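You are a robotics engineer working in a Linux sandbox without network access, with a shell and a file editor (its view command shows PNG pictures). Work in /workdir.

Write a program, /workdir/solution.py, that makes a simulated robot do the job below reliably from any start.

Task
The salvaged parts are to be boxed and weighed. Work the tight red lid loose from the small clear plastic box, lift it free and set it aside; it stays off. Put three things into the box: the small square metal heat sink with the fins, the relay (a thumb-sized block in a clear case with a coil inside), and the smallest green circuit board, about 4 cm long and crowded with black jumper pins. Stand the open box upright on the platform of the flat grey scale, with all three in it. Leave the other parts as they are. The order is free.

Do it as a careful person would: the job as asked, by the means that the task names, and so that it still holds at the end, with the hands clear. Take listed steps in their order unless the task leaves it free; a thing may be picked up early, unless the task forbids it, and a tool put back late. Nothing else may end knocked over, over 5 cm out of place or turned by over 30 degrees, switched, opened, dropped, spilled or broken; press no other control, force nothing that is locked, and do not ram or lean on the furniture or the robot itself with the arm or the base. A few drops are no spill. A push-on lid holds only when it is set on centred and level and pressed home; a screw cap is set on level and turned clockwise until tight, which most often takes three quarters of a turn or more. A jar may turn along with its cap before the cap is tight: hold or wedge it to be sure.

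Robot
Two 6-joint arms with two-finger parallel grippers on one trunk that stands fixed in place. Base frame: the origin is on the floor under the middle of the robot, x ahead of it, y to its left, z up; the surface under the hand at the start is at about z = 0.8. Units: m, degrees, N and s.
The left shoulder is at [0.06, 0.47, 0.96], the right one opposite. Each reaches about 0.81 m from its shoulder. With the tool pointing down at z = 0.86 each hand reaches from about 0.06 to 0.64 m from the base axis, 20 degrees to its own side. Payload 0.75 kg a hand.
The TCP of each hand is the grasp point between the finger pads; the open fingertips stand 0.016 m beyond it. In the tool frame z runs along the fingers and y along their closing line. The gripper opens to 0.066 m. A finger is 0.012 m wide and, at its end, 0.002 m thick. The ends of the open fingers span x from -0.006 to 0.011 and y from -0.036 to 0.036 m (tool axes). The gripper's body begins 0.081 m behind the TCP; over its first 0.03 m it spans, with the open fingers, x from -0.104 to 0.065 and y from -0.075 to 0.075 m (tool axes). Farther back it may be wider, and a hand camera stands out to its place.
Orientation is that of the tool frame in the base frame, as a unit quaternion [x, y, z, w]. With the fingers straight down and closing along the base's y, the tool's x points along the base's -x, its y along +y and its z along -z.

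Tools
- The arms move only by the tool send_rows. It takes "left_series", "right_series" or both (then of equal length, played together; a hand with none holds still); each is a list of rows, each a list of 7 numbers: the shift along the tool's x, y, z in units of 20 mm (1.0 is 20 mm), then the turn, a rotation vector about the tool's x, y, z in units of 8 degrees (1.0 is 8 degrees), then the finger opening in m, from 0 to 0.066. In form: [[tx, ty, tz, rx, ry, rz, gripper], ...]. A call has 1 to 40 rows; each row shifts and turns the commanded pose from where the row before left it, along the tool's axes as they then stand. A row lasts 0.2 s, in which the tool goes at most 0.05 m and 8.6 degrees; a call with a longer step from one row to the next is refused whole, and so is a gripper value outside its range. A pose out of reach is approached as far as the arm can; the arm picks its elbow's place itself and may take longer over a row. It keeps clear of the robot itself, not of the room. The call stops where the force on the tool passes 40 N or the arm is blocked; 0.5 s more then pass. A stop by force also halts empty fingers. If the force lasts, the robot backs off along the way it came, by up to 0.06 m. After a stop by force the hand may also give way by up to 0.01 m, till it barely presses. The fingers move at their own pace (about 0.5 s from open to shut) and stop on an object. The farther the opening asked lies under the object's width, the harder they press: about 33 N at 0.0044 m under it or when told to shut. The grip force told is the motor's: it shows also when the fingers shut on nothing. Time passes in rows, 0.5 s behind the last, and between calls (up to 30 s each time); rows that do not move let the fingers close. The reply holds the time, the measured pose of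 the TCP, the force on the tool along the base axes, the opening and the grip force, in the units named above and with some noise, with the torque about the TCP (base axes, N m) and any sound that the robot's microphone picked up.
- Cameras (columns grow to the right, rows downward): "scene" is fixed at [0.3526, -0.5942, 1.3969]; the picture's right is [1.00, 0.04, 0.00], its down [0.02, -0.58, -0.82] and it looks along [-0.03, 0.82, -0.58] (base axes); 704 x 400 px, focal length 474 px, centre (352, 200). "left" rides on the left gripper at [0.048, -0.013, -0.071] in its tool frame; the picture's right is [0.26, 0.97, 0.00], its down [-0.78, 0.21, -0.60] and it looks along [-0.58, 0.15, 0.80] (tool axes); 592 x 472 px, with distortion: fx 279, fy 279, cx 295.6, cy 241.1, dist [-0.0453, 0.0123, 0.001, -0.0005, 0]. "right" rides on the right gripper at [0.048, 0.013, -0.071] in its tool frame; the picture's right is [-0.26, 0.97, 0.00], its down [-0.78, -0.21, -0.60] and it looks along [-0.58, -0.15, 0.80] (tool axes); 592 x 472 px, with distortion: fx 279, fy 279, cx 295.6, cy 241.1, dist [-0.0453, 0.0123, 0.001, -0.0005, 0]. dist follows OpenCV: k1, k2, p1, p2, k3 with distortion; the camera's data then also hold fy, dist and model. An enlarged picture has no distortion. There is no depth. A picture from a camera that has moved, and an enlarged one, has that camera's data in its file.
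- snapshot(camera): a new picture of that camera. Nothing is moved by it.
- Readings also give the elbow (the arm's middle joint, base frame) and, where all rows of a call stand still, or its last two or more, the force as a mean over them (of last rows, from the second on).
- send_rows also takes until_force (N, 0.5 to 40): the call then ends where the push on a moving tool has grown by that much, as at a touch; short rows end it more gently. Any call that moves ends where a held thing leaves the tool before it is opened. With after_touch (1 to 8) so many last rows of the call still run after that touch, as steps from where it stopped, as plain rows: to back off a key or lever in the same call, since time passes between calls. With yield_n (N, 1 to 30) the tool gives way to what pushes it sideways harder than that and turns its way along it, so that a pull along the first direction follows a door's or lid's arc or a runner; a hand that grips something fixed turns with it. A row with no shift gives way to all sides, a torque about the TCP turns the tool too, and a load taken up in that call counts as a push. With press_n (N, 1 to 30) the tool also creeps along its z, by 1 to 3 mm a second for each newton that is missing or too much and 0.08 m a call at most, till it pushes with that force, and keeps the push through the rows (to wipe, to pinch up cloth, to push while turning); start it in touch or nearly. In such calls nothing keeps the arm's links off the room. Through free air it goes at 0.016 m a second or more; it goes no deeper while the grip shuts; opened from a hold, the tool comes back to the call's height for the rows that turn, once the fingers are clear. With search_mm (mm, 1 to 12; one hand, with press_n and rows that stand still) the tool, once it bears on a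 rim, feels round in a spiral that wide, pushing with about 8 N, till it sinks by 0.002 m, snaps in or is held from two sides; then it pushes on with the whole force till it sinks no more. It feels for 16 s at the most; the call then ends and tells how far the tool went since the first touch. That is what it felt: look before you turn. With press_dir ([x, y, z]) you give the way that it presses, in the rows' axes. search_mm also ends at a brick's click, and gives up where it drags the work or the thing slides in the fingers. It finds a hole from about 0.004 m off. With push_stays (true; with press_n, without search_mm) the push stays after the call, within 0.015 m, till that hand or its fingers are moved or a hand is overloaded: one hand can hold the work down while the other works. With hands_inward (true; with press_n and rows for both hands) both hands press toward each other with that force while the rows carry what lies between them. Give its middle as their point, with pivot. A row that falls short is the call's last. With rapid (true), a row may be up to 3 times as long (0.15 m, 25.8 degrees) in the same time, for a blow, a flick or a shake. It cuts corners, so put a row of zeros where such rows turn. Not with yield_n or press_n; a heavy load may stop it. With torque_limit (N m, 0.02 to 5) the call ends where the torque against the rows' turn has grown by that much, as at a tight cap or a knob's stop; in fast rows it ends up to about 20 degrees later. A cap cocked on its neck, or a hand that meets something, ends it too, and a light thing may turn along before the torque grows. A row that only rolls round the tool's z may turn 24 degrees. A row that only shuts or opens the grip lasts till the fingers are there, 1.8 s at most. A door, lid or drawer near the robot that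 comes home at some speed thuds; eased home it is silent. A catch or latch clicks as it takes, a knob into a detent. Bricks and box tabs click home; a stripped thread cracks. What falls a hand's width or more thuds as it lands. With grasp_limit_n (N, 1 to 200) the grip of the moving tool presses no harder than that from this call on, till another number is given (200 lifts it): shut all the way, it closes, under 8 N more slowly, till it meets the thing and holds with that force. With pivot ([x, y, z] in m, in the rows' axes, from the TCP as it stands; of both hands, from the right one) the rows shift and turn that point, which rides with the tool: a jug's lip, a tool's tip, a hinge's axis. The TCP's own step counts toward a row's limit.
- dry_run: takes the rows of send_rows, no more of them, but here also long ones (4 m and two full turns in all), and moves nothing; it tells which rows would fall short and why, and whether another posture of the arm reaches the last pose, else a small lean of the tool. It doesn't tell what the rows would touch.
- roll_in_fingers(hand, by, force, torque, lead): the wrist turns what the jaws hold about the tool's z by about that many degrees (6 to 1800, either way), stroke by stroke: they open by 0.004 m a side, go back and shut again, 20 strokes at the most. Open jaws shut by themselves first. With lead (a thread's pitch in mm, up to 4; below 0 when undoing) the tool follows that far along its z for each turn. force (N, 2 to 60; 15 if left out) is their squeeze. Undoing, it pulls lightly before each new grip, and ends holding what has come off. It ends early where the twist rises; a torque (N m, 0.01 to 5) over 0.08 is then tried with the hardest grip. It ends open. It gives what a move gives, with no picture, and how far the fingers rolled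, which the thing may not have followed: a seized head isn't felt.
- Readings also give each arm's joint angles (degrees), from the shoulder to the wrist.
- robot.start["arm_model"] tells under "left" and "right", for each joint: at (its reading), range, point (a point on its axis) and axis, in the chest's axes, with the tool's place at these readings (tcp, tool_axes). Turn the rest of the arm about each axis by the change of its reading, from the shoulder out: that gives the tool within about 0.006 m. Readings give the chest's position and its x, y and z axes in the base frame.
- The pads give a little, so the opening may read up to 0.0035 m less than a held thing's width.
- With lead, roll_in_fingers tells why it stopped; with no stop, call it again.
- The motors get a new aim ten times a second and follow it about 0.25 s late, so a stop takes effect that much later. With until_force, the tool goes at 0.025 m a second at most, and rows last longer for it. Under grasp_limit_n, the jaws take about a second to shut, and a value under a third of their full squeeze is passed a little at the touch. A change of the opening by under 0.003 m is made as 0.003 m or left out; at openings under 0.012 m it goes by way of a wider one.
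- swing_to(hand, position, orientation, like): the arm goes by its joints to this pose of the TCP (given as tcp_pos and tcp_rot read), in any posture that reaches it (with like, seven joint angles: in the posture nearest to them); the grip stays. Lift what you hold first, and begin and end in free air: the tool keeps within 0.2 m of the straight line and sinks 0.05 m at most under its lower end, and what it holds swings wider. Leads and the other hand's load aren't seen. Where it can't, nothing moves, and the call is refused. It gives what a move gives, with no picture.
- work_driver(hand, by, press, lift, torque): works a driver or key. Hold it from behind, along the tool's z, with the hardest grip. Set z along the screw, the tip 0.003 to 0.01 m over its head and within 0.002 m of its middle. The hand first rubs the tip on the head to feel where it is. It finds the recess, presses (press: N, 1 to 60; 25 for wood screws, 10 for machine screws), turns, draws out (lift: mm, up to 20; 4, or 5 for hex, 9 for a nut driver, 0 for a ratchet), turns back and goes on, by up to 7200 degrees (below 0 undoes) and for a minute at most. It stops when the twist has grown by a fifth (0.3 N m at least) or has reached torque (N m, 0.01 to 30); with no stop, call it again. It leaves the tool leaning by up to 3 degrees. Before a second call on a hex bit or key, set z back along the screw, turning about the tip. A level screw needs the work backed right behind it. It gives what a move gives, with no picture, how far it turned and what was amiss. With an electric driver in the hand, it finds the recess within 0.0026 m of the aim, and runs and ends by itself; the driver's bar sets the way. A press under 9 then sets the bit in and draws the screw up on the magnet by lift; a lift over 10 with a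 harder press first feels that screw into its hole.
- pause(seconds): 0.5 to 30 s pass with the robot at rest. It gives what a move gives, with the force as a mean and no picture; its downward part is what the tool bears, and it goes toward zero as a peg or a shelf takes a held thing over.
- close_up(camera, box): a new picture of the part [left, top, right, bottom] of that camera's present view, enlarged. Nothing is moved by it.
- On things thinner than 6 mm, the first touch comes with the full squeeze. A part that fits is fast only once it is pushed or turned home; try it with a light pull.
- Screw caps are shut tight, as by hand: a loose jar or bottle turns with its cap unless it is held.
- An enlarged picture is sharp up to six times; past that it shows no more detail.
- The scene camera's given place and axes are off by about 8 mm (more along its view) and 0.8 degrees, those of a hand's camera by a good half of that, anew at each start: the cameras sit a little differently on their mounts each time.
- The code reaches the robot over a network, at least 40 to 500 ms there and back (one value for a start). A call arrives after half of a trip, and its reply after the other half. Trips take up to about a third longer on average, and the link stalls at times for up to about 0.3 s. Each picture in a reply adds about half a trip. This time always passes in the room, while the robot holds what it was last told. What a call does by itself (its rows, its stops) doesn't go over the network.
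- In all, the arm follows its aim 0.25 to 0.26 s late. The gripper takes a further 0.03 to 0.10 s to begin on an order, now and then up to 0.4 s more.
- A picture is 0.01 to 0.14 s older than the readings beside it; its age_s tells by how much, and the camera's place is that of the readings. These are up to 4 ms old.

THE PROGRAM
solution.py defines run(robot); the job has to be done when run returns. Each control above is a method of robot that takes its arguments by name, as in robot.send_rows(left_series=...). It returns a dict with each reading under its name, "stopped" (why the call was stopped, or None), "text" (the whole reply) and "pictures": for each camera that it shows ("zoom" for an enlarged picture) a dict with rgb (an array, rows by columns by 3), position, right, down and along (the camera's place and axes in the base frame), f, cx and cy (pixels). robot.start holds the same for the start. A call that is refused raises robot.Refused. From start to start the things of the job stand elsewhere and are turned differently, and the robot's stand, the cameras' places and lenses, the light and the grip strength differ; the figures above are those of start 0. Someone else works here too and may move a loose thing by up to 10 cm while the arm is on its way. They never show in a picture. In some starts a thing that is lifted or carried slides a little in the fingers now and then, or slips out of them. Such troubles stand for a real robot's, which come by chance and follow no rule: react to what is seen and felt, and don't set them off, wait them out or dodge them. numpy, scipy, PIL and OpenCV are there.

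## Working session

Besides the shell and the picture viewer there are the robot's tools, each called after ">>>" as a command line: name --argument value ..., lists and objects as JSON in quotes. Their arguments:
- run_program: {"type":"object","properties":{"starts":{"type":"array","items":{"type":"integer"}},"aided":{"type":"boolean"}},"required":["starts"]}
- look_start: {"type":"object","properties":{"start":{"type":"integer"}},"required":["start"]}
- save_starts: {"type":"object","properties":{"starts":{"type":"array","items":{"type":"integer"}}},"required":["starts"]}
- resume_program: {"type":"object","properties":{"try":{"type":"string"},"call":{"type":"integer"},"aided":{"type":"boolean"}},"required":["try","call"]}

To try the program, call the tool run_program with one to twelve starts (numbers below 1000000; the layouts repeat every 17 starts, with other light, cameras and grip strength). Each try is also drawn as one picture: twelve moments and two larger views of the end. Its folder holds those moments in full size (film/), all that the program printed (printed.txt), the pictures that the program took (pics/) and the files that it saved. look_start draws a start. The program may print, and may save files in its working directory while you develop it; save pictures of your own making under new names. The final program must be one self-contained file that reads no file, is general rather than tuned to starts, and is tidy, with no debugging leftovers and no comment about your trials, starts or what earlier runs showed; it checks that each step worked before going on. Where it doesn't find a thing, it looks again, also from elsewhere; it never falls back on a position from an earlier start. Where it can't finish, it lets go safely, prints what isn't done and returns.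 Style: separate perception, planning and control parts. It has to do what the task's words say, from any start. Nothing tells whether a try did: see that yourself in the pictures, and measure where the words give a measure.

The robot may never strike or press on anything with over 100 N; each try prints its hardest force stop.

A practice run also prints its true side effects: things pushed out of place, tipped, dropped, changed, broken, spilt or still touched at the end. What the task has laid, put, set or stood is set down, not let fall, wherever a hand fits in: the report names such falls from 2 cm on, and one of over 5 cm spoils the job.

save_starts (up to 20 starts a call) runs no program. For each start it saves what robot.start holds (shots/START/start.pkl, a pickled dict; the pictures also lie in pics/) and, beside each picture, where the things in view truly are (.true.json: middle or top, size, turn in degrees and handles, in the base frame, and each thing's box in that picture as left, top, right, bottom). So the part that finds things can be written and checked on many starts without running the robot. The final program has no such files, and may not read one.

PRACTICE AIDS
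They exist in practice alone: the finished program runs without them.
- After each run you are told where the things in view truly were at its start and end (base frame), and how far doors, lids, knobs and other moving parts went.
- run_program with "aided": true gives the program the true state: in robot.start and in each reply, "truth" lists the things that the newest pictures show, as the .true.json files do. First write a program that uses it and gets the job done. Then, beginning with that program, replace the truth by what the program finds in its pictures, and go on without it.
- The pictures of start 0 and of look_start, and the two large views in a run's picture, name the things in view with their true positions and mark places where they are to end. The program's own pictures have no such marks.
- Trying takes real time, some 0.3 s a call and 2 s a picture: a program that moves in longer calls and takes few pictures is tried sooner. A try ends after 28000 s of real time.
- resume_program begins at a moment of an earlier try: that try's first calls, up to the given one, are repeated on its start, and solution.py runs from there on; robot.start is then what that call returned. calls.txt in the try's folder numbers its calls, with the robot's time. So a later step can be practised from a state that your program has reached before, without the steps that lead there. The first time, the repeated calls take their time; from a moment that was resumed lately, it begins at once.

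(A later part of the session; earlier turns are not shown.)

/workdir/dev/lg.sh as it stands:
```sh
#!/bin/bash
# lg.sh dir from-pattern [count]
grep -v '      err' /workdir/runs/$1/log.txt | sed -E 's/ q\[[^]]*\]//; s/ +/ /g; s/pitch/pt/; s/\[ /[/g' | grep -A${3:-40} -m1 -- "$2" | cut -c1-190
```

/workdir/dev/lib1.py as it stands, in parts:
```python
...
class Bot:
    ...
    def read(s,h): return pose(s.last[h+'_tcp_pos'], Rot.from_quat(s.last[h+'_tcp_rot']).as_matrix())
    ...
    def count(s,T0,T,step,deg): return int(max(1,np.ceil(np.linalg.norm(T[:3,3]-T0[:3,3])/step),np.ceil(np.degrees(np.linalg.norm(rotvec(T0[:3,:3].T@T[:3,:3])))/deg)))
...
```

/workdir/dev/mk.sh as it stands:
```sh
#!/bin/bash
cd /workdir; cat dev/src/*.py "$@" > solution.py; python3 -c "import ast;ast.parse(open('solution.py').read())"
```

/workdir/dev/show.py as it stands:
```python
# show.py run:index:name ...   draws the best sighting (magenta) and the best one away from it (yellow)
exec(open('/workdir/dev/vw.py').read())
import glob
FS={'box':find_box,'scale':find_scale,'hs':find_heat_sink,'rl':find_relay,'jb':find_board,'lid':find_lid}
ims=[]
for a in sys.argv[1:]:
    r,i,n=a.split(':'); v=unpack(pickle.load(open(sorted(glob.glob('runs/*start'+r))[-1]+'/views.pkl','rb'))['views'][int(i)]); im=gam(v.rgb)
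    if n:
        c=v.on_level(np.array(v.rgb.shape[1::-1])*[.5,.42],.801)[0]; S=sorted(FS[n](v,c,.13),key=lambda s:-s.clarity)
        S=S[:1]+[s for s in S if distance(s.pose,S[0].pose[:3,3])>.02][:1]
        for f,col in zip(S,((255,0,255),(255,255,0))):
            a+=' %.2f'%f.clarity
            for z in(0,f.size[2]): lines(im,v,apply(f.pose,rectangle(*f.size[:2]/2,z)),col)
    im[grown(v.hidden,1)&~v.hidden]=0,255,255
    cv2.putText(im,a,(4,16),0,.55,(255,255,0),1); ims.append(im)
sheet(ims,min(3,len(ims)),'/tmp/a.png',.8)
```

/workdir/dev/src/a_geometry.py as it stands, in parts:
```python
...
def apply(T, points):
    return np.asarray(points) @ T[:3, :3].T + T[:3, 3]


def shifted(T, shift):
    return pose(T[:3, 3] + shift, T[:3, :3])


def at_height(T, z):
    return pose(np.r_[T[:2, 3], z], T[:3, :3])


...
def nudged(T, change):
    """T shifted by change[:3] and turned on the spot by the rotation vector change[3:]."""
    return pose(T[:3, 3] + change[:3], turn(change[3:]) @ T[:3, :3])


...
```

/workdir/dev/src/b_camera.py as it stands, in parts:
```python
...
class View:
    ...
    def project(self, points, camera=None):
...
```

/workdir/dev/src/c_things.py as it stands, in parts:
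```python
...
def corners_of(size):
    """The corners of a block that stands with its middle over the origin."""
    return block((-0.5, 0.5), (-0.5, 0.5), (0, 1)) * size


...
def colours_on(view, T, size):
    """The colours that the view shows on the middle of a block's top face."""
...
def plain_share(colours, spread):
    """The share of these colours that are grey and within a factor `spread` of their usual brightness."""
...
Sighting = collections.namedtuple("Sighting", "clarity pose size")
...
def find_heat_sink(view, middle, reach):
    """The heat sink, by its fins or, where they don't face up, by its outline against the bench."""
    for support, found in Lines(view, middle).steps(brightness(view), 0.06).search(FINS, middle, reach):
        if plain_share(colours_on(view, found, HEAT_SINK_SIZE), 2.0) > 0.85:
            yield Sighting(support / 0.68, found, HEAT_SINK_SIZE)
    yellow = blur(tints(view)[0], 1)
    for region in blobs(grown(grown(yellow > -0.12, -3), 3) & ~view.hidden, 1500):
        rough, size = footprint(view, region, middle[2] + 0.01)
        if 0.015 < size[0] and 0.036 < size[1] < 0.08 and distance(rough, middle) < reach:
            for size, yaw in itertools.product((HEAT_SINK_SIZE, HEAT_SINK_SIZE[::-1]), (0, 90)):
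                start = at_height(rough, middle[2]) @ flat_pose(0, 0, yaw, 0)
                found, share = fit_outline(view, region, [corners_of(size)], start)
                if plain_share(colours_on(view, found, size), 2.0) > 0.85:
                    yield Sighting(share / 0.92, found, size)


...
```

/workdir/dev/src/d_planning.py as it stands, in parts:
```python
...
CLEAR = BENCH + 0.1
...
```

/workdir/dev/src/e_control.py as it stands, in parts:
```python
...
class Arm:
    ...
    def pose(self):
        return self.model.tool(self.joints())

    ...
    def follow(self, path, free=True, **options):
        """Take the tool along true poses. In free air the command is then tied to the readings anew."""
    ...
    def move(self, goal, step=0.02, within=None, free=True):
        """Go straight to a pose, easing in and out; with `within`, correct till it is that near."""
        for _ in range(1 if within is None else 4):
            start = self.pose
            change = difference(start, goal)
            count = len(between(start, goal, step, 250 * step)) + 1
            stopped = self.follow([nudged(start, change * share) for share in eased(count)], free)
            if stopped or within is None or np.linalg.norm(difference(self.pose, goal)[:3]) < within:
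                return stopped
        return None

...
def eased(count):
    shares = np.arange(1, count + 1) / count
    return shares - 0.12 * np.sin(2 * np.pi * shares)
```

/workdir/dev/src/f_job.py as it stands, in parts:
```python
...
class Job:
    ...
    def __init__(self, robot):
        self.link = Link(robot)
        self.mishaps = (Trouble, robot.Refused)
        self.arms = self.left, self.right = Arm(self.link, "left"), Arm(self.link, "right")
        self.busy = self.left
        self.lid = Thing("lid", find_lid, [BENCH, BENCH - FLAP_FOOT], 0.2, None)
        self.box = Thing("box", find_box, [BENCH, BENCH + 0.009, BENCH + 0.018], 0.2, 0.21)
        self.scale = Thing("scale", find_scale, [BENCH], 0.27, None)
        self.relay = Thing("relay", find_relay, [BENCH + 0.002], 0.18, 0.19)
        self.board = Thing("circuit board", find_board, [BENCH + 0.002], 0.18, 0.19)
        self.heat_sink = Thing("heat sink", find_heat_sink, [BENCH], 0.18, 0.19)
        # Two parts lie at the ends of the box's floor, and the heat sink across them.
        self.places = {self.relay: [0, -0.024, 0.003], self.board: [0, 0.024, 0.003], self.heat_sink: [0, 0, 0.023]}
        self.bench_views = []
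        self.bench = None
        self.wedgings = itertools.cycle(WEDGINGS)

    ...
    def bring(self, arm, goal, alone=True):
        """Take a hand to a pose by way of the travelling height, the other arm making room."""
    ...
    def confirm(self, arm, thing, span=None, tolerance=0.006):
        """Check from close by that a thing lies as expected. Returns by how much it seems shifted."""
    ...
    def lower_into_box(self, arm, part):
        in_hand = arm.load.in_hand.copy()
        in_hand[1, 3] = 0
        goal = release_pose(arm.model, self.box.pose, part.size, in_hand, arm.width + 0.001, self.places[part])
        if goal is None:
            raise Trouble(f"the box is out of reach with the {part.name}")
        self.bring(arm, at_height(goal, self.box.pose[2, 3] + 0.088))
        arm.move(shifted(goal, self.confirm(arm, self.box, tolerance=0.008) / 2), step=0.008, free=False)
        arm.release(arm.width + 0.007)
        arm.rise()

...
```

View /tmp/a.png

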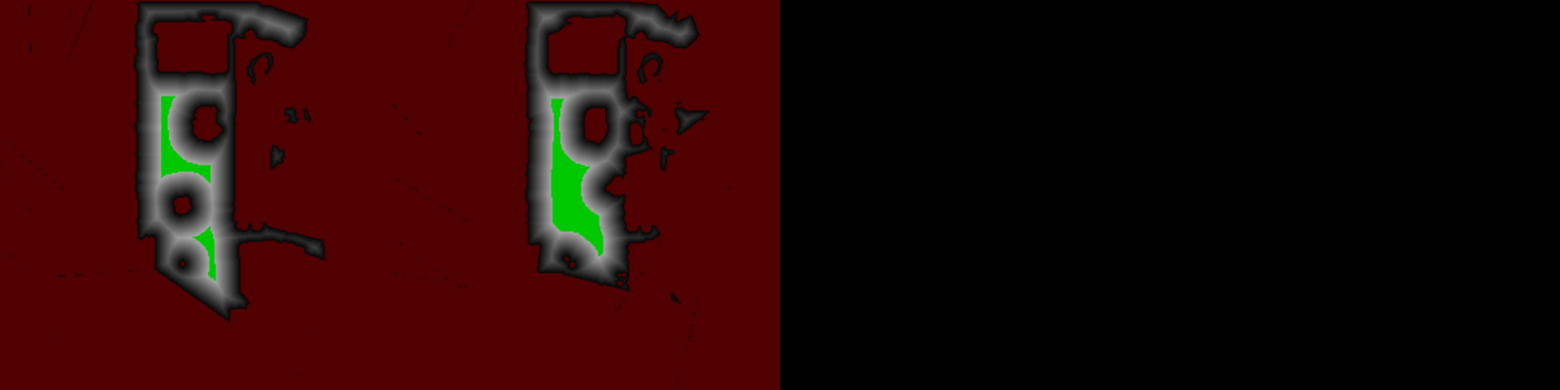

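```bash
cd /workdir && grep -A14 'lower_into_box:relay' runs/034_start103/log.txt | cut -c1-200; grep -A12 'lower_into_box:circ' runs/034_start103/log.txt | cut -c1-200;  python3 dev/show.py 103:38:hs 103:33:box 103:29:jb
```

```text
## /box_part:relay/lower_into_box:relay
89 t184    L n11 p[422.9   8.4 901.8] pitch86 F[ 22 -29   0] w25.2/33 q[51 52 37  3 86 53]  rl[424 5 889 y-91 t46] 
      err [ 0.9  0.5  1.8 -0.1 -0.   0.2]
90 t185    L n2 p[423.1   8.1 894.3] pitch86 F[ 19 -24   3] w25.2/33 q[51 52 38  3 84 53]  rl[424 4 882 y-91 t46] 
      err [ 1.1  0.2  6.3 -0.2 -0.1 -0.1]
91  snapshot left   
   v26 box SEEN 1.07/0.70 [420.2  30.5 800. ] y-1 t0 h53 d[0.3 0.4]
92 t188    L n9 p[423.5   5.8 836.3] pitch86 F[ 15 -16  16] w25.2/33 q[51 54 45  3 75 54]  rl[425 2 824 y-91 t46] 
      err [ 1.2 -1.6  3.7 -0.4 -0.2  0.5]
93 t189    L n4 p[421.6   7.4 826.4] pitch87 F[ 1 -2  6] w32.2/0 q[51 55 45  3 75 54]  box[422 25 830 y-90 t4] rl[421 3 816 y-93 t4] 
94 t191    L n6 p[421.    6.4 892.7] pitch87 F[ 1 -1 -8] w32.2/0 q[51 53 36  3 86 54]  box[422 24 826 y-91 t0] rl[421 2 814 y-94 t0] 
      err [-0.6 -0.9 -7.3  0.1  0.1  0.3]
## /box_part:relay/shows_in_box:relay
95 t194    L n12 p[387.7  60.2 934.9] pitch85 F[ 16 -21   2] w66.1/0 q[51 33 66  2 76  3]  
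      err [1.4 1.9 2.  0.3 0.2 0. ]
## /box_part:circuit board/lower_into_box:circuit board
111 t217    L n9 p[423.4  49.6 899. ] pitch82 F[-22  27  -6] w37.5/33 q[50 54 34 -3 97 53]  jb[421 49 887 y-90 t12] 
      err [-1.7 -1.2 -1.   0.   0.1 -0.3]
112 t218    L n2 p[425.5  51.6 886.7] pitch82 F[ 24 -29   1] w37.5/33 q[50 54 37 -3 95 53]  jb[423 51 874 y-90 t12] 
      err [ 0.4  0.8 -1.3  0.1  0.2 -0.1]
113  snapshot left   jb[423 51 875 y-90 t12] 
   v33 box SEEN 0.79/0.70 [423.9  27.7 800. ] y-2 t0 h53 d[4.  0.6]
114 t221    L n9 p[427.4  50.  830.6] pitch82 F[ 6 -7  7] w37.5/33 q[50 56 42 -3 86 54]  box[419 29 826 y-98 t0] jb[425 49 818 y-90 t11] rl[415 8 814 y-102 t0] 
      err [ 0.4 -0.5  1.5 -0.1  0.  -0. ]
115 t223    L n4 p[426.9  49.4 829.5] pitch82 F[ 4 -4  6] w44.5/0 q[50 56 43 -3 86 54]  box[419 32 826 y-99 t0] jb[424 50 814 y-88 t0] rl[415 3 814 y-106 t0] 
116 t224    L n6 p[427.   49.7 900.5] pitch82 F[-18  20  -3] w44.5/0 q[50 54 33 -3 98 53]  
      err [ 0.1  0.3  0.5 -0.1 -0.1  0.2]
## /box_part:circuit board/shows_in_box:circuit board
```

View /tmp/a.png

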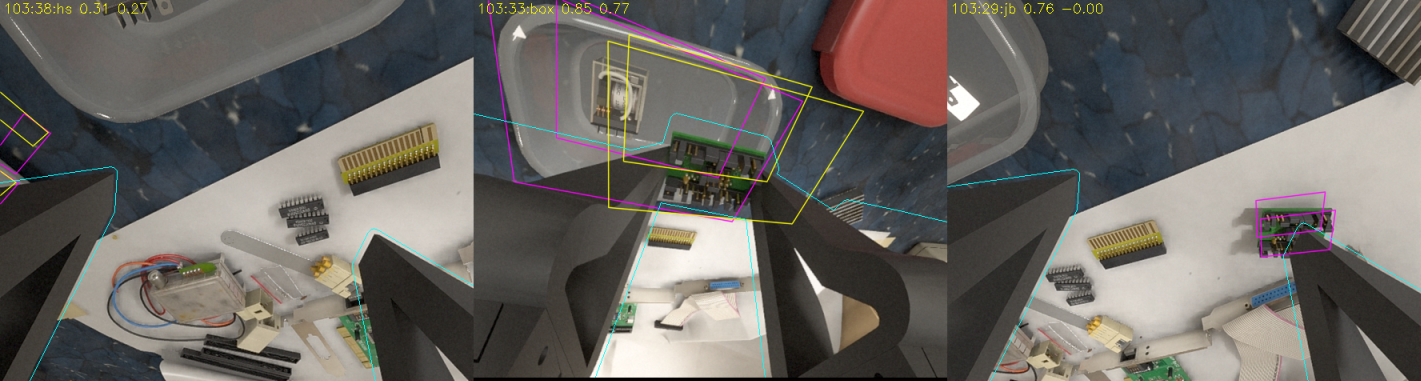

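```bash
cd /workdir && python3 - <<'E'
def sub(p,*pairs):
    s=open(p).read()
    for a,b in zip(pairs[::2],pairs[1::2]):
        assert a in s,a
        s=s.replace(a,b)
    open(p,'w').write(s)
sub('dev/src/c_things.py','''                if plain_share(colours_on(view, found, size), 2.0) > 0.85:
                    yield Sighting(share / 0.92, found, size)
''','''                area = cv2.contourArea(cv2.convexHull(np.float32(view.project(apply(found, corners_of(size))))))
                if region.sum() > 0.75 * area and plain_share(colours_on(view, found, size), 2.0) > 0.85:
                    yield Sighting(share / 0.92, found, size)
''')
sub('dev/src/e_control.py','''            stopped = self.follow([nudged(start, change * share) for share in eased(count)], free)
''','''            telling = within is not None or np.linalg.norm(change[:3]) > 0.025
            stopped = self.follow([nudged(start, change * share) for share in eased(count)], free and telling)
''')
sub('dev/src/f_job.py','''        self.bring(arm, at_height(goal, self.box.pose[2, 3] + 0.088))
        arm.move(shifted(goal, self.confirm(arm, self.box, tolerance=0.008) / 2), step=0.008, free=False)
''','''        self.bring(arm, at_height(goal, CLEAR))
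        self.confirm(arm, self.box, tolerance=0.009)
        arm.move(goal, step=0.008, free=False)
''','self.board: [0, 0.024, 0.003]','self.board: [0, 0.021, 0.003]')
E
cat > dev/sub.py <<'E'
def sub(p,*pairs):
    p='/workdir/dev/'+p; s=open(p).read()
    for a,b in zip(pairs[::2],pairs[1::2]):
        assert s.count(a)==1,(s.count(a),a)
        s=s.replace(a,b)
    open(p,'w').write(s)
E
dev/mk.sh dev/spy.py dev/stub.py
```

```text
(no output)
```

>>> run_program --starts '[114,116,200,201,202,203]' --aided true

```text
start 114: the program ran to its end; ended at 372 s after 176 calls; force stops 0; side effects: none; picture: runs/035_start114/film.png
truly, at the start (base frame, m): parts box middle [0.47, 0.13, 0.826], turned -90.0 degrees; heat sink middle [0.401, 0.382, 0.807], turned 166.0 degrees; jumper board middle [0.617, 0.232, 0.811], turned -104.0 degrees; clear relay middle [0.648, 0.142, 0.812], turned -83.0 degrees; parts scale pan top [0.448, -0.1, 0.818], turned -90.0 degrees; parts scale tare button middle [0.344, -0.155, 0.819], slid to -0.0 (shut 0.0, open 0.002); parts scale middle [0.43, -0.1, 0.809], turned -90.0 degrees; lid middle [0.47, 0.13, 0.851], turned -90.0 degrees; chip tester power switch middle [0.617, 0.544, 0.845], slid to 0.0 (shut 0.0, open 0.012); edge connector adapter middle [0.6, 0.151, 0.804], turned -95.0 degrees; printer port bracket middle [0.677, 0.228, 0.813], turned -82.0 degrees; tin signal modulator middle [0.628, 0.007, 0.813], turned -98.0 degrees; chip tester middle [0.645, 0.57, 0.828], turned -90.0 degrees; 20-pin memory chip marked 006 middle [0.604, 0.1, 0.805], turned -102.0 degrees; red wire middle [0.631, -0.017, 0.803]
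truly, at the end (base frame, m): parts box middle [0.444, -0.1, 0.844], turned -95.0 degrees; heat sink middle [0.447, -0.099, 0.849], turned 173.0 degrees; jumper board middle [0.446, -0.082, 0.832], turned 6.0 degrees; clear relay middle [0.441, -0.126, 0.832], turned -99.0 degrees; parts scale pan top [0.448, -0.1, 0.818], turned -90.0 degrees; lid middle [0.356, 0.273, 0.818], turned -170.0 degrees; parts scale tare button middle [0.344, -0.155, 0.819], slid to -0.0 (shut 0.0, open 0.002); aa battery middle [0.61, -0.405, 0.807], turned 0.0 degrees; aa battery middle [0.61, -0.433, 0.807], turned 0.0 degrees; aa battery middle [0.61, -0.377, 0.807], turned 0.0 degrees; cell contact slider middle [0.6, -0.259, 0.839], slid to 0.0 (shut 0.0, open 0.007); cell tester load key middle [0.618, -0.309, 0.828], slid to -0.0 (shut 0.0, open 0.002); cell tester middle [0.63, -0.285, 0.821], turned -90.0 degrees; board with two cracked joints middle [0.63, -0.535, 0.805], turned -86.0 degrees; parts scale middle [0.43, -0.1, 0.809], turned -90.0 degrees; solder reel middle [0.595, -0.635, 0.812], turned -82.0 degrees
truly, parts that move: parts scale tare button slides from 0 (shut) to 2 (open) mm: -0 at the start, -0 to -0 on the way, -0 at the end; chip tester power switch slides from 0 (shut) to 12 (open) mm: 0 at the start, 0 to 0 on the way, 0 at the end; cell contact slider slides from 0 (shut) to 7 (open) mm: 0 at the start, 0 to 0 on the way, 0 at the end; cell tester load key slides from 0 (shut) to 2 (open) mm: -0 at the start, -0 to -0 on the way, -0 at the end; chip tester test key slides from 0 (shut) to 2 (open) mm: -0 at the start, -0 to -0 on the way, -0 at the end; test socket lid turns from 0 (shut) to 105 (open) degrees: -0 at the start, -0 to -0 on the way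, -0 at the end

start 116: the program ran to its end; ended at 435 s after 218 calls; force stops 0; side effects: none; picture: runs/035_start116/film.png
truly, at the start (base frame, m): parts box middle [0.42, -0.02, 0.826], turned -90.0 degrees; heat sink middle [0.382, 0.253, 0.807], turned -175.0 degrees; jumper board middle [0.537, 0.071, 0.811], turned -87.0 degrees; clear relay middle [0.598, -0.008, 0.812], turned -83.0 degrees; parts scale pan top [0.398, -0.25, 0.818], turned -90.0 degrees; lid middle [0.42, -0.02, 0.851], turned -90.0 degrees; parts scale middle [0.38, -0.25, 0.809], turned -90.0 degrees; parts scale tare button middle [0.294, -0.305, 0.819], slid to -0.0 (shut 0.0, open 0.002); tin signal modulator middle [0.578, -0.143, 0.813], turned -98.0 degrees; 20-pin memory chip marked 006 middle [0.554, -0.049, 0.805], turned -102.0 degrees; red wire middle [0.581, -0.167, 0.803]; 20-pin memory chip marked 005 middle [0.564, -0.05, 0.805], turned -112.0 degrees; orange wire middle [0.589, -0.166, 0.805]; blue wire middle [0.59, -0.181, 0.804]; 16-pin memory chip middle [0.578, -0.054, 0.805], turned -98.0 degrees; black wire middle [0.601, -0.172, 0.807]
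truly, at the end (base frame, m): parts box middle [0.396, -0.251, 0.844], turned -90.0 degrees; heat sink middle [0.397, -0.247, 0.849], turned -178.0 degrees; jumper board middle [0.397, -0.233, 0.832], turned -2.0 degrees; clear relay middle [0.395, -0.274, 0.832], turned -93.0 degrees; parts scale pan top [0.398, -0.25, 0.818], turned -90.0 degrees; parts scale tare button middle [0.294, -0.305, 0.819], slid to -0.0 (shut 0.0, open 0.002); parts scale middle [0.38, -0.25, 0.809], turned -90.0 degrees; cell contact slider middle [0.55, -0.409, 0.839], slid to 0.0 (shut 0.0, open 0.007); chip tester test key middle [0.568, 0.462, 0.84], slid to -0.0 (shut 0.0, open 0.002); cell tester load key middle [0.568, -0.459, 0.828], slid to -0.0 (shut 0.0, open 0.002); cell tester middle [0.58, -0.435, 0.821], turned -90.0 degrees; test socket lid middle [0.613, 0.456, 0.853], turned to -0.0 degrees (shut 0.0, open 105.0); aa battery middle [0.56, -0.527, 0.807], turned 0.0 degrees; chip tester middle [0.595, 0.42, 0.828], turned -90.0 degrees; spare memory chip middle [0.524, 0.582, 0.806], turned -90.0 degrees; aa battery middle [0.56, -0.555, 0.807], turned 0.0 degrees
truly, parts that move: parts scale tare button slides from 0 (shut) to 2 (open) mm: -0 at the start, -0 to -0 on the way, -0 at the end; chip tester test key slides from 0 (shut) to 2 (open) mm: -0 at the start, -0 to -0 on the way, -0 at the end; test socket lid turns from 0 (shut) to 105 (open) degrees: -0 at the start, -0 to -0 on the way, -0 at the end; cell contact slider slides from 0 (shut) to 7 (open) mm: 0 at the start, 0 to 0 on the way, 0 at the end; cell tester load key slides from 0 (shut) to 2 (open) mm: -0 at the start, -0 to -0 on the way, -0 at the end; chip tester power switch slides from 0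 (shut) to 12 (open) mm: 0 at the start, 0 to 0 on the way, 0 at the end

start 200: the program ran to its end; ended at 371 s after 182 calls; force stops 4, the hardest at 40 N; side effects: none; picture: runs/035_start200/film.png
truly, at the start (base frame, m): parts box middle [0.42, 0.08, 0.826], turned -90.0 degrees; heat sink middle [0.421, 0.323, 0.807], turned 51.0 degrees; jumper board middle [0.56, 0.223, 0.811], turned 60.0 degrees; clear relay middle [0.598, 0.092, 0.812], turned -83.0 degrees; parts scale pan top [0.398, -0.15, 0.818], turned -90.0 degrees; lid middle [0.42, 0.08, 0.851], turned -90.0 degrees; parts scale middle [0.38, -0.15, 0.809], turned -90.0 degrees; parts scale tare button middle [0.294, -0.205, 0.819], slid to -0.0 (shut 0.0, open 0.002); 20-pin memory chip marked 006 middle [0.554, 0.051, 0.805], turned -102.0 degrees; tin signal modulator middle [0.578, -0.043, 0.813], turned -98.0 degrees; 20-pin memory chip marked 005 middle [0.564, 0.05, 0.805], turned -112.0 degrees; edge connector adapter middle [0.55, 0.102, 0.804], turned -95.0 degrees; red wire middle [0.581, -0.067, 0.803]; 16-pin memory chip middle [0.578, 0.046, 0.805], turned -98.0 degrees; chip tester power switch middle [0.567, 0.494, 0.845], slid to 0.0 (shut 0.0, open 0.012); orange wire middle [0.589, -0.066, 0.805]
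truly, at the end (base frame, m): parts box middle [0.396, -0.151, 0.844], turned -96.0 degrees; heat sink middle [0.398, -0.149, 0.849], turned 84.0 degrees; jumper board middle [0.396, -0.135, 0.832], turned -3.0 degrees; clear relay middle [0.393, -0.178, 0.832], turned -97.0 degrees; parts scale pan top [0.398, -0.15, 0.818], turned -90.0 degrees; lid middle [0.317, 0.217, 0.818], turned -93.0 degrees; parts scale tare button middle [0.294, -0.205, 0.819], slid to -0.0 (shut 0.0, open 0.002); cell contact slider middle [0.55, -0.309, 0.839], slid to 0.0 (shut 0.0, open 0.007); cell tester load key middle [0.568, -0.359, 0.828], slid to -0.0 (shut 0.0, open 0.002); aa battery middle [0.56, -0.427, 0.807], turned 0.0 degrees; aa battery middle [0.56, -0.455, 0.807], turned 0.0 degrees; aa battery middle [0.56, -0.483, 0.807], turned 0.0 degrees; cell tester middle [0.58, -0.335, 0.821], turned -90.0 degrees; parts scale middle [0.38, -0.15, 0.809], turned -90.0 degrees; chip tester middle [0.595, 0.52, 0.828], turned -90.0 degrees; test socket lid middle [0.613, 0.556, 0.853], turned to -0.0 degrees (shut 0.0, open 105.0)
truly, parts that move: parts scale tare button slides from 0 (shut) to 2 (open) mm: -0 at the start, -0 to -0 on the way, -0 at the end; chip tester power switch slides from 0 (shut) to 12 (open) mm: 0 at the start, 0 to 0 on the way, 0 at the end; test socket lid turns from 0 (shut) to 105 (open) degrees: -0 at the start, -0 to -0 on the way, -0 at the end; cell contact slider slides from 0 (shut) to 7 (open) mm: 0 at the start, 0 to 0 on the way, 0 at the end; cell tester load key slides from 0 (shut) to 2 (open) mm: -0 at the start, -0 to -0 on the way, -0 at the end; chip tester test key slides from 0 (shut) to 2 (open) mm: -0 at the start, -0 to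 -0 on the way, -0 at the end

start 201: the program ran to its end; ended at 616 s after 306 calls; force stops 0; side effects: none; picture: runs/035_start201/film.png
truly, at the start (base frame, m): parts box middle [0.42, -0.02, 0.826], turned -90.0 degrees; heat sink middle [0.382, 0.253, 0.807], turned -175.0 degrees; jumper board middle [0.537, 0.071, 0.811], turned -87.0 degrees; clear relay middle [0.598, -0.008, 0.812], turned -83.0 degrees; parts scale pan top [0.398, -0.25, 0.818], turned -90.0 degrees; lid middle [0.42, -0.02, 0.851], turned -90.0 degrees; parts scale middle [0.38, -0.25, 0.809], turned -90.0 degrees; parts scale tare button middle [0.294, -0.305, 0.819], slid to -0.0 (shut 0.0, open 0.002); edge connector adapter middle [0.55, 0.002, 0.804], turned -95.0 degrees; 20-pin memory chip marked 006 middle [0.554, -0.049, 0.805], turned -102.0 degrees; 20-pin memory chip marked 005 middle [0.564, -0.05, 0.805], turned -112.0 degrees; tin signal modulator middle [0.578, -0.143, 0.813], turned -98.0 degrees; 16-pin memory chip middle [0.578, -0.054, 0.805], turned -98.0 degrees; red wire middle [0.581, -0.167, 0.803]; orange wire middle [0.589, -0.166, 0.805]; blue wire middle [0.59, -0.181, 0.804]
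truly, at the end (base frame, m): parts box middle [0.396, -0.25, 0.844], turned -90.0 degrees; heat sink middle [0.399, -0.239, 0.829], turned 176.0 degrees; jumper board middle [0.565, 0.104, 0.811], turned -89.0 degrees; clear relay middle [0.394, -0.275, 0.832], turned -93.0 degrees; parts scale pan top [0.398, -0.25, 0.818], turned -90.0 degrees; parts scale tare button middle [0.294, -0.305, 0.819], slid to -0.0 (shut 0.0, open 0.002); parts scale middle [0.38, -0.25, 0.809], turned -90.0 degrees; cell contact slider middle [0.55, -0.409, 0.839], slid to 0.0 (shut 0.0, open 0.007); cell tester load key middle [0.568, -0.459, 0.828], slid to -0.0 (shut 0.0, open 0.002); cell tester middle [0.58, -0.435, 0.821], turned -90.0 degrees; test socket lid middle [0.613, 0.456, 0.853], turned to -0.0 degrees (shut 0.0, open 105.0); aa battery middle [0.56, -0.527, 0.807], turned 0.0 degrees; chip tester middle [0.595, 0.42, 0.828], turned -90.0 degrees; aa battery middle [0.56, -0.555, 0.807], turned 0.0 degrees; lid middle [0.324, 0.135, 0.818], turned -168.0 degrees; aa battery middle [0.56, -0.583, 0.807], turned 0.0 degrees
truly, parts that move: parts scale tare button slides from 0 (shut) to 2 (open) mm: -0 at the start, -0 to -0 on the way, -0 at the end; test socket lid turns from 0 (shut) to 105 (open) degrees: -0 at the start, -0 to -0 on the way, -0 at the end; cell contact slider slides from 0 (shut) to 7 (open) mm: 0 at the start, 0 to 0 on the way, 0 at the end; cell tester load key slides from 0 (shut) to 2 (open) mm: -0 at the start, -0 to -0 on the way, -0 at the end; chip tester power switch slides from 0 (shut) to 12 (open) mm: 0 at the start, 0 to 0 on the way, 0 at the end; chip tester test key slides from 0 (shut) to 2 (open) mm: -0 at the start, -0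 to -0 on the way, -0 at the end

start 202: the program ran to its end; ended at 405 s after 200 calls; force stops 0; side effects: none; picture: runs/035_start202/film.png
truly, at the start (base frame, m): parts box middle [0.47, 0.08, 0.826], turned -90.0 degrees; heat sink middle [0.457, 0.337, 0.807], turned -13.0 degrees; jumper board middle [0.616, 0.184, 0.811], turned 103.0 degrees; clear relay middle [0.648, 0.092, 0.812], turned -83.0 degrees; parts scale pan top [0.448, -0.15, 0.818], turned -90.0 degrees; parts scale tare button middle [0.344, -0.205, 0.819], slid to -0.0 (shut 0.0, open 0.002); parts scale middle [0.43, -0.15, 0.809], turned -90.0 degrees; lid middle [0.47, 0.08, 0.851], turned -90.0 degrees; edge connector adapter middle [0.6, 0.102, 0.804], turned -95.0 degrees; tin signal modulator middle [0.628, -0.043, 0.813], turned -98.0 degrees; red wire middle [0.631, -0.067, 0.803]; 20-pin memory chip marked 006 middle [0.604, 0.051, 0.805], turned -102.0 degrees; orange wire middle [0.639, -0.066, 0.805]; blue wire middle [0.64, -0.081, 0.804]; 20-pin memory chip marked 005 middle [0.614, 0.05, 0.805], turned -112.0 degrees; black wire middle [0.651, -0.072, 0.807]
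truly, at the end (base frame, m): parts box middle [0.447, -0.149, 0.844], turned -90.0 degrees; heat sink middle [0.444, -0.16, 0.829], turned -3.0 degrees; jumper board middle [0.443, -0.126, 0.832], turned 177.0 degrees; clear relay middle [0.648, 0.092, 0.812], turned -83.0 degrees; parts scale pan top [0.448, -0.15, 0.818], turned -90.0 degrees; lid middle [0.371, 0.226, 0.818], turned -77.0 degrees; parts scale tare button middle [0.344, -0.205, 0.819], slid to -0.0 (shut 0.0, open 0.002); cell contact slider middle [0.6, -0.309, 0.839], slid to 0.0 (shut 0.0, open 0.007); cell tester load key middle [0.618, -0.359, 0.828], slid to -0.0 (shut 0.0, open 0.002); aa battery middle [0.61, -0.427, 0.807], turned 0.0 degrees; aa battery middle [0.61, -0.455, 0.807], turned 0.0 degrees; aa battery middle [0.61, -0.483, 0.807], turned 0.0 degrees; parts scale middle [0.43, -0.15, 0.809], turned -90.0 degrees; cell tester middle [0.63, -0.335, 0.821], turned -90.0 degrees; chip tester middle [0.645, 0.52, 0.828], turned -90.0 degrees; board with two cracked joints middle [0.63, -0.585, 0.805], turned -86.0 degrees
truly, parts that move: parts scale tare button slides from 0 (shut) to 2 (open) mm: -0 at the start, -0 to -0 on the way, -0 at the end; cell contact slider slides from 0 (shut) to 7 (open) mm: 0 at the start, 0 to 0 on the way, 0 at the end; cell tester load key slides from 0 (shut) to 2 (open) mm: -0 at the start, -0 to -0 on the way, -0 at the end; chip tester power switch slides from 0 (shut) to 12 (open) mm: 0 at the start, 0 to 0 on the way, 0 at the end; test socket lid turns from 0 (shut) to 105 (open) degrees: -0 at the start, -0 to -0 on the way, -0 at the end; chip tester test key slides from 0 (shut) to 2 (open) mm: -0 at the start, -0 to -0 on the way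, -0 at the end

start 203: the program ran to its end; ended at 252 s after 119 calls; force stops 0; side effects: none; picture: runs/035_start203/film.png
truly, at the start (base frame, m): parts box middle [0.42, 0.08, 0.826], turned -90.0 degrees; heat sink middle [0.406, 0.277, 0.807], turned -99.0 degrees; jumper board middle [0.555, 0.197, 0.811], turned 22.0 degrees; clear relay middle [0.598, 0.092, 0.812], turned -83.0 degrees; parts scale pan top [0.398, -0.15, 0.818], turned -90.0 degrees; lid middle [0.42, 0.08, 0.851], turned -90.0 degrees; parts scale middle [0.38, -0.15, 0.809], turned -90.0 degrees; parts scale tare button middle [0.294, -0.205, 0.819], slid to -0.0 (shut 0.0, open 0.002); tin signal modulator middle [0.578, -0.043, 0.813], turned -98.0 degrees; 20-pin memory chip marked 006 middle [0.554, 0.05, 0.805], turned -102.0 degrees; red wire middle [0.581, -0.067, 0.803]; orange wire middle [0.589, -0.066, 0.805]; 20-pin memory chip marked 005 middle [0.564, 0.049, 0.805], turned -112.0 degrees; blue wire middle [0.59, -0.081, 0.804]; black wire middle [0.601, -0.072, 0.807]; 16-pin memory chip middle [0.578, 0.046, 0.805], turned -98.0 degrees
truly, at the end (base frame, m): parts box middle [0.42, 0.08, 0.826], turned -91.0 degrees; heat sink middle [0.406, 0.277, 0.807], turned -99.0 degrees; jumper board middle [0.555, 0.197, 0.811], turned 22.0 degrees; clear relay middle [0.598, 0.092, 0.812], turned -83.0 degrees; parts scale pan top [0.398, -0.15, 0.818], turned -90.0 degrees; parts scale tare button middle [0.294, -0.205, 0.819], slid to -0.0 (shut 0.0, open 0.002); chip tester power switch middle [0.567, 0.494, 0.845], slid to 0.0 (shut 0.0, open 0.012); cell contact slider middle [0.55, -0.309, 0.839], slid to 0.0 (shut 0.0, open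 0.007); cell tester load key middle [0.568, -0.359, 0.828], slid to -0.0 (shut 0.0, open 0.002); aa battery middle [0.56, -0.427, 0.807], turned 0.0 degrees; aa battery middle [0.56, -0.455, 0.807], turned 0.0 degrees; aa battery middle [0.56, -0.483, 0.807], turned 0.0 degrees; cell tester middle [0.58, -0.335, 0.821], turned -90.0 degrees; parts scale middle [0.38, -0.15, 0.809], turned -90.0 degrees; chip tester middle [0.595, 0.52, 0.828], turned -90.0 degrees; board with two cracked joints middle [0.58, -0.585, 0.805], turned -86.0 degrees
truly, parts that move: parts scale tare button slides from 0 (shut) to 2 (open) mm: -0 at the start, -0 to -0 on the way, -0 at the end; chip tester power switch slides from 0 (shut) to 12 (open) mm: 0 at the start, 0 to 0 on the way, 0 at the end; cell contact slider slides from 0 (shut) to 7 (open) mm: 0 at the start, 0 to 0 on the way, 0 at the end; cell tester load key slides from 0 (shut) to 2 (open) mm: -0 at the start, -0 to -0 on the way, -0 at the end; chip tester test key slides from 0 (shut) to 2 (open) mm: -0 at the start, -0 to -0 on the way, -0 at the end; test socket lid turns from 0 (shut) to 105 (open) degrees: -0 at the start, -0 to -0 on the way, -0 at the end
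```

```bash
cd /workdir; for d in runs/035*; do echo $d; cat $d/res.txt; done; dev/lg.sh 035_start201 'box_part:circ' 28; echo; dev/lg.sh 035_start202 'box_part:relay' 24; echo; dev/lg.sh 035_start203 'loosen_lid' 40
```

```text
runs/035_start114
!! 103 Setback: the circuit board is no longer where it was.
!! 176 Done.
runs/035_start116
!! 50 Setback: the lid has been moved.
!! 160 Setback: the heat sink slipped out of the fingers.
!! 173 Setback: the heat sink slipped out of the fingers.
!! 213 Setback: the box does not stand on the pan.
!! 218 Done.
runs/035_start200
!! 83 Setback: the left hand met something on its way down.
!! 182 Done.
runs/035_start201
!! 94 Setback: the box is no longer where it was.
!! 109 Setback: the relay slipped out of the fingers.
!! 134 Setback: the circuit board has been moved.
!! 148 Setback: the box has been moved.
!! 165 Setback: the box has been moved.
!! 182 Setback: the box has been moved.
!! 199 Setback: the box is no longer where it was.
!! 216 Setback: the box is no longer where it was.
!! 251 Setback: the heat sink slipped out of the fingers.
!! 264 Setback: the box has been moved.
!! 306 Not done: the circuit board is not in the box.
runs/035_start202
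!! 84 Setback: the relay has been moved.
!! 92 Setback: the relay has been moved.
!! 100 Setback: the relay is no longer where it was.
!! 108 Setback: the relay has been moved.
!! 116 Setback: the relay has been moved.
!! 124 Setback: the relay has been moved.
!! 200 Not done: the relay is not in the box.
runs/035_start203
!! 67 Setback: the lid is no longer where it was.
!! 75 Setback: the lid is no longer where it was.
!! 83 Setback: the lid is no longer where it was.
!! 91 Setback: the lid is no longer where it was.
!! 99 Setback: the lid is no longer where it was.
!! 107 Setback: the lid is no longer where it was.
!! 115 Setback: the lid is no longer where it was.
!! 119 Not done: the box is not open, filled or weighed.
## /box_part:circuit board
129 t272 R n16 p[330.7 -420. 1080.6] pt90 F[0 1 -9] w66.1/0 
130 t276 L n16 p[467.8 105. 922. ] pt75 F[-14 13 -1] w66.1/0 
131 close_up left 
 v34 heat sink not 
 v34 circuit board SEEN 2.42/1.00 [534.6 62.9 802. ] y0 t0 h19 d[0.9 -3.2]
## /box_part:circuit board/pick:circuit board
132 t281 L n11 p[534.9 63.3 900.1] pt70 F[-29 19 -4] w66.1/0 
133 t283 L n6 p[535.5 63.4 850.1] pt70 F[6 -5 5] w66.1/0 jb[573 107 811 y-91 t0] 
134 close_up left 
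 v35 circuit board SEEN 0.87/0.70 [571.1 93.4 802. ] y0 t0 h19 d[1.4 -8.7]
!! 134 Setback: the circuit board has been moved.
## /clear_hands
135 t285 L n5 p[535.2 63.8 894.8] pt70 F[-24 15 -5] w66.1/0 
136 t286 L n4 p[535.2 63.7 895.2] pt70 F[-21 14 -4] w66.1/0 
137 t288 R n4 p[331. -420.3 1084.6] pt89 F[3 0 -4] w66.1/0 
## /box_part:circuit board
138 t290 L n12 p[501.3 128.8 931.2] pt75 F[21 -14 2] w66.1/0 
139 close_up left 
 v36 heat sink not 
 v36 circuit board SEEN 2.33/1.00 [570.6 97.9 802. ] y0 t0 h19 d[0.9 -4.2]
## /box_part:circuit board/pick:circuit board
140 t295 L n12 p[571.3 99.2 899.7] pt62 F[-31 16 -4] w66.1/0 
141 t296 L n5 p[570.4 99. 850.4] pt62 F[6 -3 6] w66.1/0 
142 close_up left 
 v37 circuit board SEEN 1.85/0.70 [571.1 97.4 802. ] y177 t0 h19 d[1.4 -4.7]
143 t299 L n4 p[569.9 99.3 847.7] pt62 F[-4 2 3] w44.1/0 
144 t300 L n4 p[571. 99.3 823.7] pt62 F[3 -1 4] w44.1/0 
145 t302 L n4 p[570.3 98.8 822.7] pt62 F[3 -2 4] w26.2/21 jb[571 105 811 y-90 t0] 

## /box_part:relay
78 t169 L n6 p[531.3 173.2 917.3] pt85 F[-23 13 -4] w66.0/0 
79 close_up left 
 v23 circuit board SEEN 2.17/1.00 [610. 185. 802.] y12 t0 h19 d[-1.3 -0.6]
 v23 heat sink not 
 v23 relay SEEN 1.42/1.00 [639.8 93.1 802. ] y-82 t0 h21 d[-3.5 -0.5]
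80 t175 L n6 p[533.6 145.8 939.5] pt66 F[21 -13 0] w66.0/0 
81 close_up left 
 v24 relay SEEN 1.43/0.85 [640.2 93.3 802. ] y-83 t0 h21 d[-3.1 -0.3]
## /box_part:relay/pick:relay
82 t178 L n12 p[637.4 92.4 902.4] pt42 F[-24 23 -1] w66.0/0 
83 t180 L n5 p[635.5 92.3 853.5] pt42 F[5 -4 6] w66.0/0 
84 close_up left 
 v25 relay SEEN 0.77/0.70 [638. 89.6 802. ] y-171 t0 h21 d[-5.2 -4. ]
!! 84 Setback: the relay has been moved.
## /clear_hands
85 t182 L n5 p[635.5 91.2 899.3] pt42 F[0 1 -8] w66.0/0 
86 t184 L n4 p[635.3 90.6 901.4] pt42 F[-1 2 -8] w66.0/0 
87 t185 R n4 p[332.3 -421.9 1087.7] pt89 F[2 1 0] w66.0/0 
## /box_part:relay
88 t188 L n12 p[531.8 143.7 938. ] pt65 F[21 -15 0] w66.0/0 
89 close_up left 
 v26 heat sink not 
 v26 relay SEEN 1.43/1.00 [640.1 93.1 802. ] y-83 t0 h21 d[-3.1 -0.5]
## /box_part:relay/pick:relay

## /loosen_lid
46 t98 L n19 p[427.9 158.5 903.6] pt45 F[15 -7 -3] w65.9/0 
47 t100 L n7 p[425.2 161.3 819.4] pt45 F[1 0 7] w65.6/0 
48 t105 R n22 p[425. -18.3 901.6] pt48 F[-14 -14 2] w35.8/0 
49 t106 R n4 p[425.5 -15.8 857.9] pt48 F[4 3 7] w35.8/0 
50 snapshot right 
 v18 lid SEEN 1.23/0.70 [430.4 76.5 798.1] y-1 t0 h60 d[5.4 2.4]
51 t108 R n4 p[424.7 -16. 818.1] pt48 F[4 2 5] w35.8/0 
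52 t110 L n5 p[427.8 129.3 819.5] pt45 F[-12 9 5] w65.9/0 
53 t111 L n2 p[425.6 125.9 819.3] pt45 F[-5 3 2] w65.9/0 
54 t112 L n2 p[425.4 126.7 820.6] pt45 F[14 -8 -8] w65.9/0 
55 t114 R n5 p[427.9 13.2 817.6] pt48 F[-14 -16 5] w35.8/0 box[421 86 826 y-91 t0] lid[421 86 851 y-91 t0] 
56 t114 L n2 p[427.6 125.8 821.2] pt45 F[-12 11 4] w65.9/0 box[421 87 826 y-91 t0] lid[421 87 851 y-91 t0] 
57 t116 L n2 p[428.4 120.9 820.6] pt45 F[-14 12 7] w65.9/0 box[422 83 827 y-90 t1] lid[422 82 863 y-90 t9] heard: pop
58 t117 R n5 p[425.7 -19.8 820.4] pt48 F[14 15 -8] w35.8/0 box[420 81 826 y-91 t0] lid[420 81 853 y-91 t0] 
59 t119 L n6 p[427.1 159.9 823.3] pt45 F[12 -8 -9] w65.9/0 box[420 80 826 y-91 t0] 
60 t121 L n7 p[427.2 160.2 898.9] pt45 F[-3 1 -9] w65.9/0 
61 t123 R n7 p[426.7 -21.4 899.6] pt48 F[-2 -2 -9] w35.8/0 
62 t128 R n22 p[328.8 -419.5 1079.1] pt90 F[1 1 -10] w65.9/0 
63 t132 L n19 p[394. 96.4 934.9] pt85 F[-12 17 -5] w65.9/0 
64 snapshot left 
 v19 lid SEEN 1.39/1.00 [426.4 75.8 800. ] y-2 t0 h60 d[1.4 0.6]
## /set_lid_aside
65 t138 L n20 p[429.5 169.6 901.2] pt42 F[16 -8 -4] w65.9/0 
66 t140 L n5 p[429.2 172.2 855.2] pt42 F[3 -1 5] w65.9/0 
67 snapshot left 
 v20 lid not 
!! 67 Setback: the lid is no longer where it was.
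## /clear_hands
68 t142 L n4 p[429.1 171.7 900.3] pt42 F[-3 0 -10] w65.9/0 
69 t143 L n4 p[429.3 171.5 900.8] pt42 F[-2 0 -8] w65.9/0 
70 t144 R n4 p[329.4 -420.3 1083.2] pt89 F[4 2 -1] w65.9/0 
71 t149 L n20 p[396.5 97.6 933.8] pt85 F[-14 17 -5] w65.9/0 
72 snapshot left 
 v21 lid SEEN 1.38/1.00 [426.4 75.7 800. ] y-1 t0 h60 d[1.4 0.5]
## /set_lid_aside
73 t155 L n20 p[428.1 170. 901.9] pt42 F[16 -7 -5] w65.9/0 
74 t156 L n5 p[428.6 171.3 855.2] pt42 F[4 -1 5] w65.9/0 
75 snapshot left 
 v22 lid not 
!! 75 Setback: the lid is no longer where it was.
```

```bash
cd /workdir && grep -h -B1 '^!!.*box \(has\|is no\)' runs/035_start201/log.txt | grep -v '^!!\|^--'; grep -h -B1 '^!!.*\(has been\|is no\)' runs/035_start116/log.txt runs/035_start114/log.txt | grep -v '^--'; python3 dev/show.py 203:20:lid 202:25:rl 116:18:lid 201:38: 201:26: 114:30:jb
```

```text
   v26 box not 0.58/0.70 [414.5 -66.8 800. ] y-17 t0 h53 d[ -3.1 -37.9]
   v38 box SEEN 0.86/0.70 [436.4 -13.1 800. ] y88 t0 h53 d[19.7 18.8]
   v41 box SEEN 0.76/0.70 [416.3 -38.  800. ] y0 t0 h53 d[-0.4 -6.1]
   v44 box SEEN 0.86/0.70 [436.6 -12.5 800. ] y-90 t0 h53 d[19.9 19.4]
   v47 box not 0.50/0.70 [458.6 -17.1 800. ] y90 t0 h53 d[41.9 14.8]
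   v50 box not 0.57/0.70 [459.5 -19.3 800. ] y89 t0 h53 d[42.8 12.6]
   v64 box SEEN 0.82/0.70 [421.9 -33.9 800. ] y9 t0 h53 d[ 5.2 -2. ]
   v18 lid SEEN 0.87/0.70 [407.6 -26.2 800. ] y1 t0 h60 d[-9.  -1.3]
!! 50 Setback: the lid has been moved.
   v30 circuit board not 0.56/0.70 [594.1 271.7 802. ] y3 t0 h19 d[-0.6 -5.5]
!! 103 Setback: the circuit board is no longer where it was.
```

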